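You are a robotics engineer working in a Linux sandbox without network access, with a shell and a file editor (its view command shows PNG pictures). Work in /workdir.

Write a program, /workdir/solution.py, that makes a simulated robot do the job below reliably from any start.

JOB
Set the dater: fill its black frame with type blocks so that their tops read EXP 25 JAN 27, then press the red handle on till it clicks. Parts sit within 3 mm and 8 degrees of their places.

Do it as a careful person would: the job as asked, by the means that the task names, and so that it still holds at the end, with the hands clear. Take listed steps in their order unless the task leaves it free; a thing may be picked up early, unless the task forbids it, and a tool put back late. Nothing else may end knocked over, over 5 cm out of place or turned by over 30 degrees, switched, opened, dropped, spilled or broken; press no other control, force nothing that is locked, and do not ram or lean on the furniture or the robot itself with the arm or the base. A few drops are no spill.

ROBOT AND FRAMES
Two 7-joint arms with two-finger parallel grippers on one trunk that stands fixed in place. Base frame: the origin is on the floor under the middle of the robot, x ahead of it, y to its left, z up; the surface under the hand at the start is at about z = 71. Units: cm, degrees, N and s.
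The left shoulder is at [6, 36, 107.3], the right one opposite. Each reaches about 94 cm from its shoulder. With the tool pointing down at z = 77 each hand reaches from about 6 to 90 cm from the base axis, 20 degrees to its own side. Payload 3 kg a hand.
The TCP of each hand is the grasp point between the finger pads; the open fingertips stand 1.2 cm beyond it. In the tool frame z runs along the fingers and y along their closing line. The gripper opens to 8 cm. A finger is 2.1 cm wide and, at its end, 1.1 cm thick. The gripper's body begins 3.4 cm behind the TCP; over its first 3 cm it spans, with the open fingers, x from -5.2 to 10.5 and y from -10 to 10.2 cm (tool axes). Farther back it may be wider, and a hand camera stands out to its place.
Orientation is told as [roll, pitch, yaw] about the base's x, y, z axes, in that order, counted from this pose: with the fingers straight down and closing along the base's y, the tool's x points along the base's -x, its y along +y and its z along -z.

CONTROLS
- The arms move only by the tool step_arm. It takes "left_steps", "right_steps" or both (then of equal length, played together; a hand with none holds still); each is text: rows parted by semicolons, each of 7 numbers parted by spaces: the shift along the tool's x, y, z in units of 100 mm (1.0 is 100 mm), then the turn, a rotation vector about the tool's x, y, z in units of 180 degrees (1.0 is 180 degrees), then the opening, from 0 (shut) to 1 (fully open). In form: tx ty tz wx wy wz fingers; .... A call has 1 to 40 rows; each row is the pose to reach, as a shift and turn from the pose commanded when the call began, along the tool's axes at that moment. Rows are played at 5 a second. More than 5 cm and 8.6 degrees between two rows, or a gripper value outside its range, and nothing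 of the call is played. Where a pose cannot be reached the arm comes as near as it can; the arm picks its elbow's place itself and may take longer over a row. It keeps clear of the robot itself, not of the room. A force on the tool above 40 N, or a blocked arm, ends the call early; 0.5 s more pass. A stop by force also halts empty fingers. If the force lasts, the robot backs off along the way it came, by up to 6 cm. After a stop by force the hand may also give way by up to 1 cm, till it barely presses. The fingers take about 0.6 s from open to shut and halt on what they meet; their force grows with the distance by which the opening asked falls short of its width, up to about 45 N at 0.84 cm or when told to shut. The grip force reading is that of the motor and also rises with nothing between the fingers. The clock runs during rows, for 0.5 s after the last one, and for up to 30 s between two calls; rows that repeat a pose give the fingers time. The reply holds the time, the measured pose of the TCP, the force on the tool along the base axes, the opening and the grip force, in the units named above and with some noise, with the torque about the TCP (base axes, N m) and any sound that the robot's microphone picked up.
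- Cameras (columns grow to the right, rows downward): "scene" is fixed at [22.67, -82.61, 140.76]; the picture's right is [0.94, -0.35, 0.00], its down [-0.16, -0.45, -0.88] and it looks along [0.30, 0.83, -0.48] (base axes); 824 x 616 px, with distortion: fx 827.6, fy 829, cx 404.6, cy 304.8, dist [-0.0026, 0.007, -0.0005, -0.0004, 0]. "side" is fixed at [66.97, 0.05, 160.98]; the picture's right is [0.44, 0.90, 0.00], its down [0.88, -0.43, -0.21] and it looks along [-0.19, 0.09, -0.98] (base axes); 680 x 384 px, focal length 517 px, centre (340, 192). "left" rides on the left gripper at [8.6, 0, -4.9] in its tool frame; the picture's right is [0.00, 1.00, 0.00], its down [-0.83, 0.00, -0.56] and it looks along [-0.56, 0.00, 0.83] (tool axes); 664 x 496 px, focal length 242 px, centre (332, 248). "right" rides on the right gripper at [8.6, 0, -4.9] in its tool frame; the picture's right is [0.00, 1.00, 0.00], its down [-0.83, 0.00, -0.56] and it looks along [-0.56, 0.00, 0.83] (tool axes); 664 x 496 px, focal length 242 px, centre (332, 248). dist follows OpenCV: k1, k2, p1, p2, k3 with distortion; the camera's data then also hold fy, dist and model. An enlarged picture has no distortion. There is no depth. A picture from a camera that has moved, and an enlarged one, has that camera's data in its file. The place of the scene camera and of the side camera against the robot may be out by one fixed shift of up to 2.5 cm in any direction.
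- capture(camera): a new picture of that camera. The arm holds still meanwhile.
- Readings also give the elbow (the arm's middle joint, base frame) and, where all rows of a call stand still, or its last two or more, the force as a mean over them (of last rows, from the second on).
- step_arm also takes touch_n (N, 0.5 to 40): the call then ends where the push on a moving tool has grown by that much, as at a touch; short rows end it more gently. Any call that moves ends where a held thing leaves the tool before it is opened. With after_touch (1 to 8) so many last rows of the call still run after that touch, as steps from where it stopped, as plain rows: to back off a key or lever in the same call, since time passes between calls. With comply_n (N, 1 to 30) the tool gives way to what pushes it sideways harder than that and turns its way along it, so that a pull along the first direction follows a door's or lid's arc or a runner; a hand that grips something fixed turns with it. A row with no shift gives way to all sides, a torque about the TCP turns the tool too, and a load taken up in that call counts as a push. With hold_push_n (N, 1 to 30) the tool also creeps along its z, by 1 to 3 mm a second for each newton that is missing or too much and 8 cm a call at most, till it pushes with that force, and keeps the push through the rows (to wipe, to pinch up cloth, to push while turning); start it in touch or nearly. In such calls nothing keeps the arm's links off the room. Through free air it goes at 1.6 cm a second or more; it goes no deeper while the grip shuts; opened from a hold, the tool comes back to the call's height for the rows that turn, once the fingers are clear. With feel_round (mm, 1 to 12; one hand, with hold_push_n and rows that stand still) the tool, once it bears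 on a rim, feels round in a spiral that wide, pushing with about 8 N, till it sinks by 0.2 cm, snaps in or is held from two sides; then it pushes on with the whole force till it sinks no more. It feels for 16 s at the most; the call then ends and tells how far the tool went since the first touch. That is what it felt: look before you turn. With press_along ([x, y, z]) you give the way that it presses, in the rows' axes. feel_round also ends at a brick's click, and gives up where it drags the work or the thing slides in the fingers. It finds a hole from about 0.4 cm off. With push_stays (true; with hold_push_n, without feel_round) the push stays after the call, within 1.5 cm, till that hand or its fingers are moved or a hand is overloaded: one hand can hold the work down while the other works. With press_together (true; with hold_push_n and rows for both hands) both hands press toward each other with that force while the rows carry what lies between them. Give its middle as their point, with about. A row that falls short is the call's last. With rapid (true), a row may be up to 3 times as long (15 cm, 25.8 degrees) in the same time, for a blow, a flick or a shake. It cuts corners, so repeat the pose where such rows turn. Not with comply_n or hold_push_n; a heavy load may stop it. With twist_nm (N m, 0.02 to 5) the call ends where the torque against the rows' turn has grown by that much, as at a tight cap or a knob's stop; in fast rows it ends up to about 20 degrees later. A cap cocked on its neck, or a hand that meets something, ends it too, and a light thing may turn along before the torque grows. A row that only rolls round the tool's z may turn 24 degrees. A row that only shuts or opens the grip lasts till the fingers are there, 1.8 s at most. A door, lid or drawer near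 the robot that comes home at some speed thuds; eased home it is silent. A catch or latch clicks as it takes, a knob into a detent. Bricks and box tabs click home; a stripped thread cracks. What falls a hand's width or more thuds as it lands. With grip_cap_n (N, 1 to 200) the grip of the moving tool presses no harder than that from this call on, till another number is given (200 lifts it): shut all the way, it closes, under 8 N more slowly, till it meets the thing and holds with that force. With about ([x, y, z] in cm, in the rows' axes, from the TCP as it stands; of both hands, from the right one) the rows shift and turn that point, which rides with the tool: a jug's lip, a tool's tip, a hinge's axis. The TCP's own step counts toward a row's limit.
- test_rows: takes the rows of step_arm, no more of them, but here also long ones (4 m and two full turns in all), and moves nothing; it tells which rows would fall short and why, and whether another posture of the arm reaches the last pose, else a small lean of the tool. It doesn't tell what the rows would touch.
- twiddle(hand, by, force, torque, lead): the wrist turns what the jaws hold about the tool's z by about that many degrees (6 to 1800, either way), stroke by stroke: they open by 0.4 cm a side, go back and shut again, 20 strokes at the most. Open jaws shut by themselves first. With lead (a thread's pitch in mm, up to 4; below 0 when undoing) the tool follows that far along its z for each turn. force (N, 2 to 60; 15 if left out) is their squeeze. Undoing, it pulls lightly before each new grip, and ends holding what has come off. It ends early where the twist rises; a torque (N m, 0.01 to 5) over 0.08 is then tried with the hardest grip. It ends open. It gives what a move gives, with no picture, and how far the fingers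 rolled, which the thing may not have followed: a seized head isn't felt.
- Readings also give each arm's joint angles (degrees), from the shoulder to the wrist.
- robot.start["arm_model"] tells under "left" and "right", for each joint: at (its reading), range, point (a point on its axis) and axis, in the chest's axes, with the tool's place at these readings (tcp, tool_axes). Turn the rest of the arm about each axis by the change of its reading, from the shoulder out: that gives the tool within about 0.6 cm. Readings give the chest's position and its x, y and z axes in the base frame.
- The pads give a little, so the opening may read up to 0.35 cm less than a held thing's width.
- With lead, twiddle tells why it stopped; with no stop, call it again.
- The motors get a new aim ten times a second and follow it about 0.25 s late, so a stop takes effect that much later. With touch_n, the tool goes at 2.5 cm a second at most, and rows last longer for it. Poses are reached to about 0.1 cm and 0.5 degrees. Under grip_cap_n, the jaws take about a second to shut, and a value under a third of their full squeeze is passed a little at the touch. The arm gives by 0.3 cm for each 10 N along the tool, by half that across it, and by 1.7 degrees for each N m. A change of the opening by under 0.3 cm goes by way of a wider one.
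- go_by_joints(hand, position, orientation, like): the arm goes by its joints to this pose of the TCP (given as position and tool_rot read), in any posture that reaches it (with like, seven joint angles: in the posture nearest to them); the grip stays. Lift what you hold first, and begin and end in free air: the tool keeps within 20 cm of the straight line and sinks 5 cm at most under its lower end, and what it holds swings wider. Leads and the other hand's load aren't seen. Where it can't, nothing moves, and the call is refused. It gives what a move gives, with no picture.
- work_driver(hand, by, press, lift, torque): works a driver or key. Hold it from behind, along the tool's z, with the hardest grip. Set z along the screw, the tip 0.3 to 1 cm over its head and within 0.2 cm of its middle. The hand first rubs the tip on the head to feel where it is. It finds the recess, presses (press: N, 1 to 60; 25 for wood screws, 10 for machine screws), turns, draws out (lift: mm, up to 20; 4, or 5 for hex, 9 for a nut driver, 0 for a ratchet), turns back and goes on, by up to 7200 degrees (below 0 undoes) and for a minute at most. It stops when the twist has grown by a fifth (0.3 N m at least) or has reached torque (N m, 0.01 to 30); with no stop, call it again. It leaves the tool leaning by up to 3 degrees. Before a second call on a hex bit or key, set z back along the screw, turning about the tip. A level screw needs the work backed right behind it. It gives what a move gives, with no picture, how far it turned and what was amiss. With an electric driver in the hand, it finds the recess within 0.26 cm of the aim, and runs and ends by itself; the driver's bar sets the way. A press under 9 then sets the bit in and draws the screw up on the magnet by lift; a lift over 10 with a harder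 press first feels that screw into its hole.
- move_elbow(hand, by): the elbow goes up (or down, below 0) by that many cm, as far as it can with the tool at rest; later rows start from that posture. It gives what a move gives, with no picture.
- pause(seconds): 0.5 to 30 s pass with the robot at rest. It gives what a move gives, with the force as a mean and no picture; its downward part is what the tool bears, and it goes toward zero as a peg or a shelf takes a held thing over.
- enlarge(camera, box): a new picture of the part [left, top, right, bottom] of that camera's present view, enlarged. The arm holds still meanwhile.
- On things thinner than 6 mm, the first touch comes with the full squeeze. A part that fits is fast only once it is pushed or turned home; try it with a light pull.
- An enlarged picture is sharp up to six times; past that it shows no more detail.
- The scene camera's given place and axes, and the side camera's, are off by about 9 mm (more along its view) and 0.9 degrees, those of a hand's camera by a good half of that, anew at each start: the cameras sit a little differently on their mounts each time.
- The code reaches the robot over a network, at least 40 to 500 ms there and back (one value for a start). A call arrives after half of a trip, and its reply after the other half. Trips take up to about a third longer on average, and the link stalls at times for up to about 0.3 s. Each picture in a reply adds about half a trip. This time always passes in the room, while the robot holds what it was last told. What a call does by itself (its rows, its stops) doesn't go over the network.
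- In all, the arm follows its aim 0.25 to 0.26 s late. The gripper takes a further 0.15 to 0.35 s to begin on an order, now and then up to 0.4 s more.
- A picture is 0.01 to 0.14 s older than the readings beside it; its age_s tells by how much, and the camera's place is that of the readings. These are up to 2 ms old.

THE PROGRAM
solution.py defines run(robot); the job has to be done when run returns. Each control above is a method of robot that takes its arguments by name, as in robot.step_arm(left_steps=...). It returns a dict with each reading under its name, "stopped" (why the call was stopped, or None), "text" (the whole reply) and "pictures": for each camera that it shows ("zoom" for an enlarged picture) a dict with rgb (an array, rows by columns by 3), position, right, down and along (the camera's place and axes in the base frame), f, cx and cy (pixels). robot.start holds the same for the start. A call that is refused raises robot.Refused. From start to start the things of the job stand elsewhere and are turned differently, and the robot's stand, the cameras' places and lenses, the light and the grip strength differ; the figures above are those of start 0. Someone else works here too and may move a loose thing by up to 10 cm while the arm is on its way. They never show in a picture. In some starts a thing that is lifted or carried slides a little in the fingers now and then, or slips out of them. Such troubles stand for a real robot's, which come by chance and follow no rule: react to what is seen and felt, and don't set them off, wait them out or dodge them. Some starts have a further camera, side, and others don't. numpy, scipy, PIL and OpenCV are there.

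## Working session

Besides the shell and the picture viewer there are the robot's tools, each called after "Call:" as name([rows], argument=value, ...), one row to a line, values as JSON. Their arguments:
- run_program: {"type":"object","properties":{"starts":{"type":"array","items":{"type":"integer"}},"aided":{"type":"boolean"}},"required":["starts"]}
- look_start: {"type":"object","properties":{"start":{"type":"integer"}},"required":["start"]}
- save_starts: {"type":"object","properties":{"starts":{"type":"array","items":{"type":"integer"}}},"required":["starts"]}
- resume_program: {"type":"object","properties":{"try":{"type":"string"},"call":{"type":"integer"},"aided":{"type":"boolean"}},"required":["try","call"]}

Start 0 reads:
time: 0.0
left_position: [50.47, 24.24, 100.14]
left_tool_rot: [0.0, 0.0, 0.0]
left_wrist_force: [-0.6, 0.7, -0.8]
left_ft_torque: [-0.04, -0.01, 0.0]
left_finger_gap: 7.96
left_gripper_force: 0.0
left_joint angles: [9.2, -9.7, 5.6, 140.7, 1.3, 49.0, 13.9]
left_elbow: [8.28, 34.87, 139.91]
right_position: [66.89, -19.46, 103.62]
right_tool_rot: [0.0, 0.0, 0.0]
right_wrist_force: [0.8, -0.2, -1.4]
right_ft_torque: [0.03, 0.03, 0.01]
right_finger_gap: 7.99
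right_gripper_force: 0.0
right_joint angles: [10.6, 16.0, 5.1, 102.5, -1.6, 61.5, 16.2]
right_elbow: [21.94, -32.5, 135.31]
chest position: [0.0, 0.02, 107.29]
chest axes: [[1.0, 0.0002, 0.0], [-0.0002, 1.0, 0.0], [0.0, 0.0, 1.0]]
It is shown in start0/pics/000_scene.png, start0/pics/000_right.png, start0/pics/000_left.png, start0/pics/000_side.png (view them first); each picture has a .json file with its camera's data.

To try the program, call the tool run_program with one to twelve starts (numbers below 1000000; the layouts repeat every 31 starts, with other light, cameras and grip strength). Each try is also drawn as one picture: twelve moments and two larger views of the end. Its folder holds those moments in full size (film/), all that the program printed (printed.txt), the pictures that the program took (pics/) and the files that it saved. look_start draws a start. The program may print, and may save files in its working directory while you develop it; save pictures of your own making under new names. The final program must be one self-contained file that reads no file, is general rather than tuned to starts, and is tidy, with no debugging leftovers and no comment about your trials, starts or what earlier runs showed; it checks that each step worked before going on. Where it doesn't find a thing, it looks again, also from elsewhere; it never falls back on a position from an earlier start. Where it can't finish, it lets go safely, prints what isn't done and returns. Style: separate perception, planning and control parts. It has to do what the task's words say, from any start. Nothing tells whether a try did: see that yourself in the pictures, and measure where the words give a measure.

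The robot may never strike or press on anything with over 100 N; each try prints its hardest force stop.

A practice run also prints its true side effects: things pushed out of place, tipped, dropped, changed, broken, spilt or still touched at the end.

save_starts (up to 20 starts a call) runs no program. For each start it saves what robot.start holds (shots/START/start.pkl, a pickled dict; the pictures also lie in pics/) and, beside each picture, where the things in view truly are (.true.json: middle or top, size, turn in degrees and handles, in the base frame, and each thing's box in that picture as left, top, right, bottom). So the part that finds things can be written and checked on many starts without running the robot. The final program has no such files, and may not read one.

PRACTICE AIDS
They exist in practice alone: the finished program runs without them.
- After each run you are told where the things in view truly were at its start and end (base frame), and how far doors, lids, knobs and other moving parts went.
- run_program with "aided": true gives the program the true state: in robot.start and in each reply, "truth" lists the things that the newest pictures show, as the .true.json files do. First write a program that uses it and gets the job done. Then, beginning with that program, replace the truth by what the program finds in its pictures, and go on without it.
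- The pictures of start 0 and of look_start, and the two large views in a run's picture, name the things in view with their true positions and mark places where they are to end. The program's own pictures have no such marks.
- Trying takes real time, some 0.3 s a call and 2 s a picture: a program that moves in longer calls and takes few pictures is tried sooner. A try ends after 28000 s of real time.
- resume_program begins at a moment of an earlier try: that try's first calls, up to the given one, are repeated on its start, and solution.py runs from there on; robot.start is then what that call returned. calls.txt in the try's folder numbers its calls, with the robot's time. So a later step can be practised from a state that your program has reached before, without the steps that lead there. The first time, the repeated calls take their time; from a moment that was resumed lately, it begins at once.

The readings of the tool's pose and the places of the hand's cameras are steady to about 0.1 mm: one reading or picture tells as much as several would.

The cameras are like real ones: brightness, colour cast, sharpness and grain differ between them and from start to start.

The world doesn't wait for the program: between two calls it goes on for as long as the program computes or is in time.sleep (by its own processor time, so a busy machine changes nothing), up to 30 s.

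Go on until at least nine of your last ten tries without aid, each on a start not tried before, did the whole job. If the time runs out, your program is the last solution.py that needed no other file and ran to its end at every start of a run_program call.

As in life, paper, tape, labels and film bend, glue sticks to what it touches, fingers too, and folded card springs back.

```bash
cd /workdir; ls -laR . | head -50; for f in start0/pics/*.json; do echo $f; cat $f; echo; done; nproc; free -g; python3 -c "import cv2, scipy, numpy; print(cv2.__version__, scipy.__version__, numpy.__version__)"
```

```text
.:
total 16
drwxr-xr-x  4 agent agent 4096 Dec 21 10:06 .
drwxr-xr-x 22 root  root  4096 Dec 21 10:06 ..
drwxr-xr-x  2 agent agent 4096 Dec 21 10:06 pics
drwxr-xr-x  3 agent agent 4096 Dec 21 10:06 start0

./pics:
total 8
drwxr-xr-x 2 agent agent 4096 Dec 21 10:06 .
drwxr-xr-x 4 agent agent 4096 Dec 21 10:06 ..

./start0:
total 12
drwxr-xr-x 3 agent agent 4096 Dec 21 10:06 .
drwxr-xr-x 4 agent agent 4096 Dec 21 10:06 ..
drwxr-xr-x 2 agent agent 4096 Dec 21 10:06 pics

./start0/pics:
total 1928
drwxr-xr-x 2 agent agent   4096 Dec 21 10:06 .
drwxr-xr-x 3 agent agent   4096 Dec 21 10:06 ..
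-rw-r--r-- 1 agent agent    192 Jan  1  1970 000_left.json
-rw-r--r-- 1 agent agent 432302 Jan  1  1970 000_left.png
-rw-r--r-- 1 agent agent    187 Jan  1  1970 000_right.json
-rw-r--r-- 1 agent agent 504563 Jan  1  1970 000_right.png
-rw-r--r-- 1 agent agent    276 Jan  1  1970 000_scene.json
-rw-r--r-- 1 agent agent 630753 Jan  1  1970 000_scene.png
-rw-r--r-- 1 agent agent    192 Jan  1  1970 000_side.json
-rw-r--r-- 1 agent agent 373601 Jan  1  1970 000_side.png
start0/pics/000_left.json
{"position": [41.8, 24.27, 105.02], "right": [-0.0004, 1.0, 0.0002], "down": [0.8268, 0.0002, 0.5626], "along": [0.5626, 0.0004, -0.8268], "f": 242.5, "cx": 332.0, "cy": 248.0, "age_s": 0.018}
start0/pics/000_right.json
{"position": [58.3, -19.55, 108.49], "right": [-0.0, 1.0, 0.0001], "down": [0.8267, 0.0, 0.5625], "along": [0.5625, 0.0002, -0.8267], "f": 242.5, "cx": 332.0, "cy": 248.0, "age_s": 0.025}
start0/pics/000_scene.json
{"position": [22.67, -82.61, 140.76], "right": [0.9383, -0.3457, 0.0], "down": [-0.1644, -0.4461, -0.8798], "along": [0.3042, 0.8255, -0.4754], "f": 827.6, "cx": 404.6, "cy": 304.8, "fy": 829.0, "dist": [-0.0026, 0.007, -0.0005, -0.0004, 0], "model": "radial", "age_s": 0.044}
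start0/pics/000_side.json
{"position": [66.97, 0.05, 160.98], "right": [0.4442, 0.8959, 0.0], "down": [0.8753, -0.434, -0.2135], "along": [-0.1913, 0.0948, -0.9769], "f": 516.6, "cx": 340.0, "cy": 192.0, "age_s": 0.02}
2
               total        used        free      shared  buff/cache   available
Mem:               3           0           3           0           0           3
Swap:              0           0           0
4.12.0 1.16.1 2.3.5
```

View /workdir/start0/pics/000_scene.png

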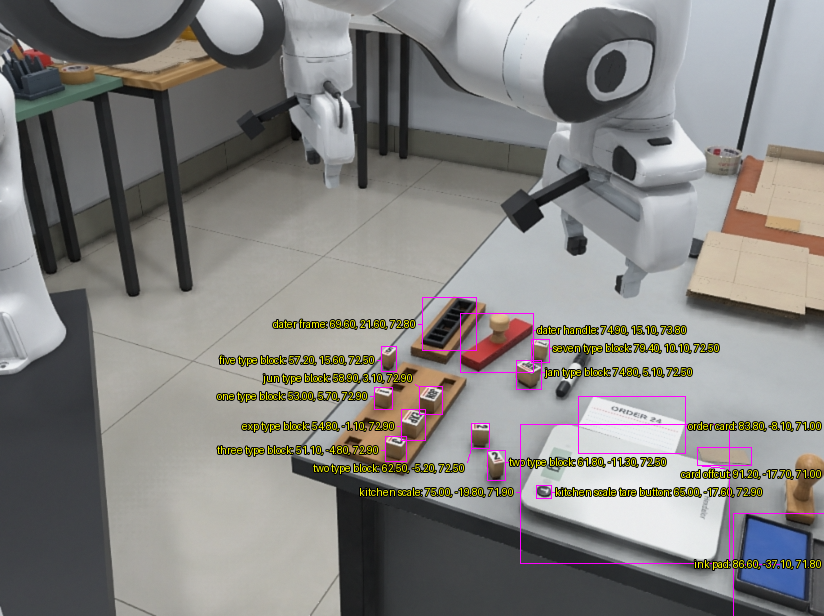

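View /workdir/start0/pics/000_right.png

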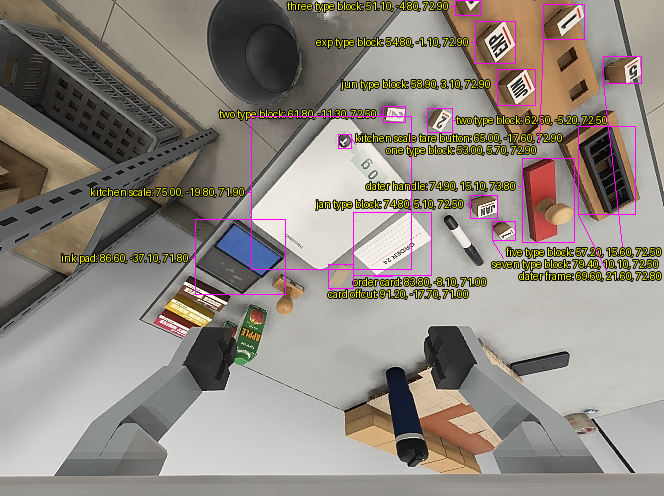

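View /workdir/start0/pics/000_left.png

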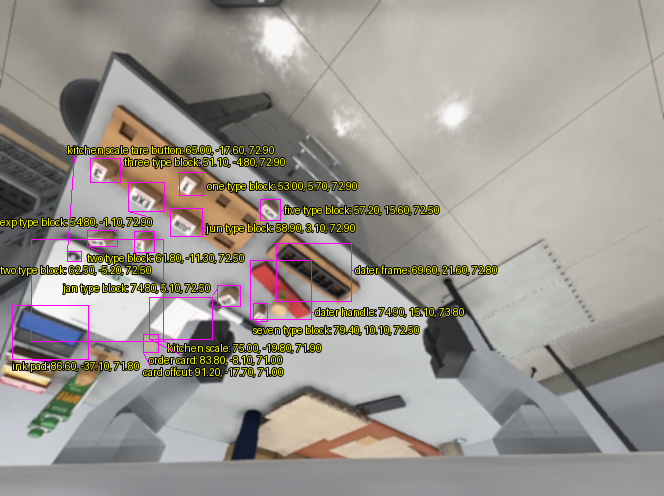

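View /workdir/start0/pics/000_side.png

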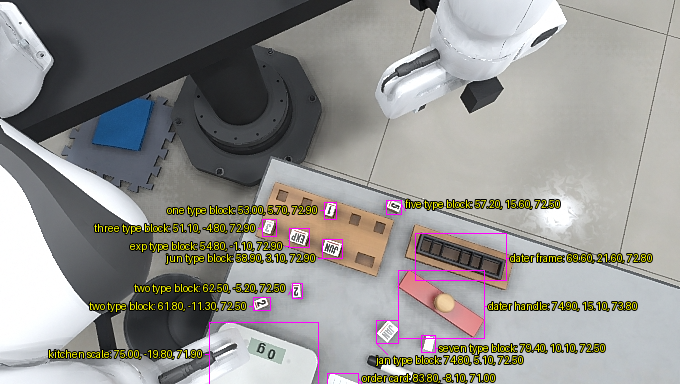

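Call:
save_starts(starts=[0,1,2,3,4,5,6,7,8,9,10,11,12,13,14,15,16,17,18,19])

```text
shots/0: start.pkl, pics/000_scene.true.json, pics/000_right.true.json, pics/000_left.true.json, pics/000_side.true.json
shots/1: start.pkl, pics/000_scene.true.json, pics/000_right.true.json, pics/000_left.true.json, pics/000_side.true.json
shots/2: start.pkl, pics/000_scene.true.json, pics/000_right.true.json, pics/000_left.true.json, pics/000_side.true.json
shots/3: start.pkl, pics/000_scene.true.json, pics/000_right.true.json, pics/000_left.true.json, pics/000_side.true.json
shots/4: start.pkl, pics/000_scene.true.json, pics/000_right.true.json, pics/000_left.true.json, pics/000_side.true.json
shots/5: start.pkl, pics/000_scene.true.json, pics/000_right.true.json, pics/000_left.true.json, pics/000_side.true.json
shots/6: start.pkl, pics/000_scene.true.json, pics/000_right.true.json, pics/000_left.true.json, pics/000_side.true.json
shots/7: start.pkl, pics/000_scene.true.json, pics/000_right.true.json, pics/000_left.true.json, pics/000_side.true.json
shots/8: start.pkl, pics/000_scene.true.json, pics/000_right.true.json, pics/000_left.true.json, pics/000_side.true.json
shots/9: start.pkl, pics/000_scene.true.json, pics/000_right.true.json, pics/000_left.true.json, pics/000_side.true.json
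shots/10: start.pkl, pics/000_scene.true.json, pics/000_right.true.json, pics/000_left.true.json, pics/000_side.true.json
shots/11: start.pkl, pics/000_scene.true.json, pics/000_right.true.json, pics/000_left.true.json, pics/000_side.true.json
shots/12: start.pkl, pics/000_scene.true.json, pics/000_right.true.json, pics/000_left.true.json, pics/000_side.true.json
shots/13: start.pkl, pics/000_scene.true.json, pics/000_right.true.json, pics/000_left.true.json, pics/000_side.true.json
shots/14: start.pkl, pics/000_scene.true.json, pics/000_right.true.json, pics/000_left.true.json, pics/000_side.true.json
shots/15: start.pkl, pics/000_scene.true.json, pics/000_right.true.json, pics/000_left.true.json, pics/000_side.true.json
shots/16: start.pkl, pics/000_scene.true.json, pics/000_right.true.json, pics/000_left.true.json, pics/000_side.true.json
shots/17: start.pkl, pics/000_scene.true.json, pics/000_right.true.json, pics/000_left.true.json, pics/000_side.true.json
shots/18: start.pkl, pics/000_scene.true.json, pics/000_right.true.json, pics/000_left.true.json, pics/000_side.true.json
shots/19: start.pkl, pics/000_scene.true.json, pics/000_right.true.json, pics/000_left.true.json, pics/000_side.true.json
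```

```bash
cd /workdir; ls shots/0 shots/0/pics; cat shots/0/pics/000_scene.true.json; echo; python3 -c "
import pickle
d=pickle.load(open('shots/0/start.pkl','rb'))
for k,v in d.items():
    if k=='pictures':
        for c,p in v.items(): print(c,{a:(b.shape if hasattr(b,'shape') else b) for a,b in p.items()})
    else: print(k,repr(v))
"; pip list 2>/dev/null
```

```text
shots/0:
pics
start.pkl

shots/0/pics:
000_left.json
000_left.png
000_left.true.json
000_right.json
000_right.png
000_right.true.json
000_scene.json
000_scene.png
000_scene.true.json
000_side.json
000_side.png
000_side.true.json
{"time_s": 0.0, "things": [{"name": "exp type block", "centre": [54.8, -1.1, 72.9], "size": [2.8, 2.2, 3.0], "yaw": -135.0, "tilt": 0, "foot_top_z": [71.4, 74.4], "box": [401, 409, 425, 440]}, {"name": "two type block", "centre": [62.5, -5.2, 72.5], "size": [1.4, 2.2, 3.0], "yaw": -114.0, "tilt": 0, "foot_top_z": [71.0, 74.0], "box": [471, 423, 489, 448]}, {"name": "five type block", "centre": [57.2, 15.6, 72.5], "size": [1.4, 2.2, 3.0], "yaw": -51.0, "tilt": 0, "foot_top_z": [71.0, 74.0], "box": [381, 346, 396, 371]}, {"name": "jan type block", "centre": [74.8, 5.1, 72.5], "size": [2.8, 2.2, 3.0], "yaw": -69.0, "tilt": 0, "foot_top_z": [71.0, 74.0], "box": [516, 360, 541, 389]}, {"name": "two type block", "centre": [61.8, -11.3, 72.5], "size": [1.4, 2.2, 3.0], "yaw": -4.0, "tilt": 0, "foot_top_z": [71.0, 74.0], "box": [487, 450, 505, 480]}, {"name": "seven type block", "centre": [79.4, 10.1, 72.5], "size": [1.4, 2.2, 3.0], "yaw": -134.0, "tilt": 0, "foot_top_z": [71.0, 74.0], "box": [531, 339, 549, 362]}, {"name": "dater handle", "centre": [74.9, 15.1, 73.8], "size": [14.5, 3.4, 5.6], "yaw": -151.0, "tilt": 0, "foot_top_z": [71.0, 76.6], "box": [460, 313, 533, 372]}, {"name":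 "kitchen scale tare button", "centre": [65.0, -17.6, 72.9], "handles": [[65.0, -17.6, 73.1]], "moves": "slides", "axis": [0.0, 0.0, -1.0], "now": -0.0, "shut_open": [0.0, 0.2], "box": [536, 485, 551, 498]}, {"name": "kitchen scale", "centre": [75.0, -19.8, 71.9], "size": [17.0, 22.0, 1.8], "yaw": -135.0, "tilt": 0, "foot_top_z": [71.0, 72.8], "box": [520, 424, 729, 563]}, {"name": "one type block", "centre": [53.0, 5.7, 72.9], "size": [1.4, 2.2, 3.0], "yaw": -135.0, "tilt": 0, "foot_top_z": [71.4, 74.4], "box": [374, 387, 392, 409]}, {"name": "dater frame", "centre": [69.6, 21.6, 72.8], "size": [14.5, 3.4, 1.5], "yaw": -135.0, "tilt": 0, "foot_top_z": [72.0, 73.5], "box": [422, 297, 476, 350]}, {"name": "jun type block", "centre": [58.9, 3.1, 72.9], "size": [2.8, 2.2, 3.0], "yaw": -135.0, "tilt": 0, "foot_top_z": [71.4, 74.4], "box": [419, 386, 442, 414]}, {"name": "three type block", "centre": [51.1, -4.8, 72.9], "size": [1.4, 2.2, 3.0], "yaw": -135.0, "tilt": 0, "foot_top_z": [71.4, 74.4], "box": [385, 436, 406, 461]}, {"name": "order card", "centre": [83.8, -8.1, 71.0], "size": [12.7, 7.6, 0.0], "yaw": -47.0, "tilt": 0, "foot_top_z": [71.0, 71.0], "box": [578, 396, 685, 453]}, {"name": "ink pad", "centre": [86.6, -37.1, 71.8], "size": [11.0, 14.4, 1.6], "yaw": -135.0, "tilt": 0, "foot_top_z": [71.0, 72.6], "box": [733, 513, 825, 618]}, {"name": "card offcut", "centre": [91.2, -17.7, 71.0], "size": [2.8, 6.0, 0.1], "yaw": -115.0, "tilt": 0, "foot_top_z": [71.0, 71.1], "box": [697, 447, 751, 465]}]}
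stopped None
text 'time: 0.0\nleft_position: [50.47, 24.24, 100.14]\nleft_tool_rot: [0.0, 0.0, 0.0]\nleft_wrist_force: [-0.6, 0.7, -0.8]\nleft_ft_torque: [-0.04, -0.01, 0.0]\nleft_finger_gap: 7.96\nleft_gripper_force: 0.0\nleft_joint angles: [9.2, -9.7, 5.6, 140.7, 1.3, 49.0, 13.9]\nleft_elbow: [8.28, 34.87, 139.91]\nright_position: [66.89, -19.46, 103.62]\nright_tool_rot: [0.0, 0.0, 0.0]\nright_wrist_force: [0.8, -0.2, -1.4]\nright_ft_torque: [0.03, 0.03, 0.01]\nright_finger_gap: 7.99\nright_gripper_force: 0.0\nright_joint angles: [10.6, 16.0, 5.1, 102.5, -1.6, 61.5, 16.2]\nright_elbow: [21.94, -32.5, 135.31]\nchest position: [0.0, 0.02, 107.29]\nchest axes: [[1.0, 0.0002, 0.0], [-0.0002, 1.0, 0.0], [0.0, 0.0, 1.0]]'
time 0.0
left_position [50.47, 24.24, 100.14]
left_tool_rot [0.0, 0.0, 0.0]
left_wrist_force [-0.6, 0.7, -0.8]
left_ft_torque [-0.04, -0.01, 0.0]
left_finger_gap 7.96
left_gripper_force 0.0
left_joint angles [9.2, -9.7, 5.6, 140.7, 1.3, 49.0, 13.9]
left_elbow [8.28, 34.87, 139.91]
right_position [66.89, -19.46, 103.62]
right_tool_rot [0.0, 0.0, 0.0]
right_wrist_force [0.8, -0.2, -1.4]
right_ft_torque [0.03, 0.03, 0.01]
right_finger_gap 7.99
right_gripper_force 0.0
right_joint angles [10.6, 16.0, 5.1, 102.5, -1.6, 61.5, 16.2]
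right_elbow [21.94, -32.5, 135.31]
chest position [0.0, 0.02, 107.29]
chest axes [[1.0, 0.0002, 0.0], [-0.0002, 1.0, 0.0], [0.0, 0.0, 1.0]]
scene {'position': (3,), 'right': (3,), 'down': (3,), 'along': (3,), 'f': 827.6, 'cx': 404.6, 'cy': 304.8, 'fy': 829.0, 'dist': (5,), 'model': 'radial', 'age_s': 0.044, 'rgb': (616, 824, 3)}
right {'position': (3,), 'right': (3,), 'down': (3,), 'along': (3,), 'f': 242.5, 'cx': 332.0, 'cy': 248.0, 'age_s': 0.025, 'rgb': (496, 664, 3)}
left {'position': (3,), 'right': (3,), 'down': (3,), 'along': (3,), 'f': 242.5, 'cx': 332.0, 'cy': 248.0, 'age_s': 0.018, 'rgb': (496, 664, 3)}
side {'position': (3,), 'right': (3,), 'down': (3,), 'along': (3,), 'f': 516.6, 'cx': 340.0, 'cy': 192.0, 'age_s': 0.02, 'rgb': (384, 680, 3)}
arm_model {'left': {'at': [9.19, -9.72, 5.6, 140.71, 1.26, 48.96, 13.89], 'range': [[-164.0, 164.0], [-99.0, 99.0], [-164.0, 164.0], [6.0, 174.0], [-164.0, 164.0], [-33.0, 179.0], [-209.0, 119.0]], 'point': [[6.0, 36.0, 0.0], [6.0, 36.0, 0.0], [0.73, 36.85, 31.15], [8.59, 34.76, 32.53], [41.93, 26.33, 13.55], [41.93, 26.33, 13.55], [50.47, 24.22, 2.85]], 'axis': [[0.0, 0.0, -1.0], [0.1597, 0.9872, 0.0], [0.1667, -0.027, -0.9856], [0.254, 0.9671, 0.0165], [-0.7323, 0.1811, 0.6564], [0.24, 0.9708, -0.0001], [-0.0001, 0.0001, 1.0]], 'slides': [False, False, False, False, False, False, False], 'tcp': [50.47, 24.22, -7.15], 'tool_axes': [[-1.0, -0.0001, -0.0001], [-0.0001, 1.0, -0.0001], [0.0001, -0.0001, -1.0]]}, 'right': {'at': [10.58, 16.03, 5.07, 102.55, -1.59, 61.49, 16.21], 'range': [[-164.0, 164.0], [-99.0, 99.0], [-164.0, 164.0], [6.0, 174.0], [-164.0, 164.0], [-33.0, 179.0], [-209.0, 119.0]], 'point': [[6.0, -36.0, 0.0], [6.0, -36.0, 0.0], [14.58, -34.4, 30.37], [22.21, -32.23, 28.1], [58.45, -21.93, 17.02], [58.45, -21.93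, 17.02], [66.9, -19.47, 6.32]], 'axis': [[0.0, 0.0, 1.0], [-0.1837, 0.983, 0.0], [0.2714, 0.0507, 0.9611], [-0.2665, 0.9635, 0.0244], [0.8438, 0.2454, -0.4773], [-0.2793, 0.9602, 0.0], [0.0, 0.0, -1.0]], 'slides': [False, False, False, False, False, False, False], 'tcp': [66.9, -19.47, -3.68], 'tool_axes': [[-1.0, -0.0001, 0.0], [-0.0001, 1.0, 0.0], [0.0, 0.0, -1.0]]}}
```

Call:
save_starts(starts=[20,21,22,23])

```text
shots/20: start.pkl, pics/000_scene.true.json, pics/000_right.true.json, pics/000_left.true.json, pics/000_side.true.json
shots/21: start.pkl, pics/000_scene.true.json, pics/000_right.true.json, pics/000_left.true.json, pics/000_side.true.json
shots/22: start.pkl, pics/000_scene.true.json, pics/000_right.true.json, pics/000_left.true.json, pics/000_side.true.json
shots/23: start.pkl, pics/000_scene.true.json, pics/000_right.true.json, pics/000_left.true.json, pics/000_side.true.json
```

```bash
cd /workdir; mkdir -p dev; cat > dev/summ.py <<'E'
import pickle, json, glob, sys, numpy as np
for s in range(0,31):
    try: d=pickle.load(open(f'shots/{s}/start.pkl','rb'))
    except: continue
    th={}
    for f in glob.glob(f'shots/{s}/pics/*.true.json'):
        for t in json.load(open(f))['things']:
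            th[(t['name'],tuple(t.get('centre',[])))]=t
    print('==',s,[k for k in ('scene','side','left','right') if k in d], d['left_position'],d['right_position'],d['left_tool_rot'],d['right_tool_rot'], 'chest',d['chest position'], 'f',d['left']['f'],d['right']['f'], d['left']['rgb'].shape)
    for k,t in sorted(th.items()):
        if 'block' in k[0] or 'dater' in k[0]:
            print('   ',t['name'],t['centre'],t.get('size'),t.get('yaw'),t.get('tilt'),t.get('foot_top_z'))
    print('    others:',[k[0] for k in th if not('block' in k[0] or 'dater' in k[0])])
E
python3 dev/summ.py
```

```text
Traceback (most recent call last):
  File "/workdir/dev/summ.py", line 9, in <module>
    print('==',s,[k for k in ('scene','side','left','right') if k in d], d['left_position'],d['right_position'],d['left_tool_rot'],d['right_tool_rot'], 'chest',d['chest position'], 'f',d['left']['f'],d['right']['f'], d['left']['rgb'].shape)
                                                                                                                                                                                         ~^^^^^^^^
KeyError: 'left'
```

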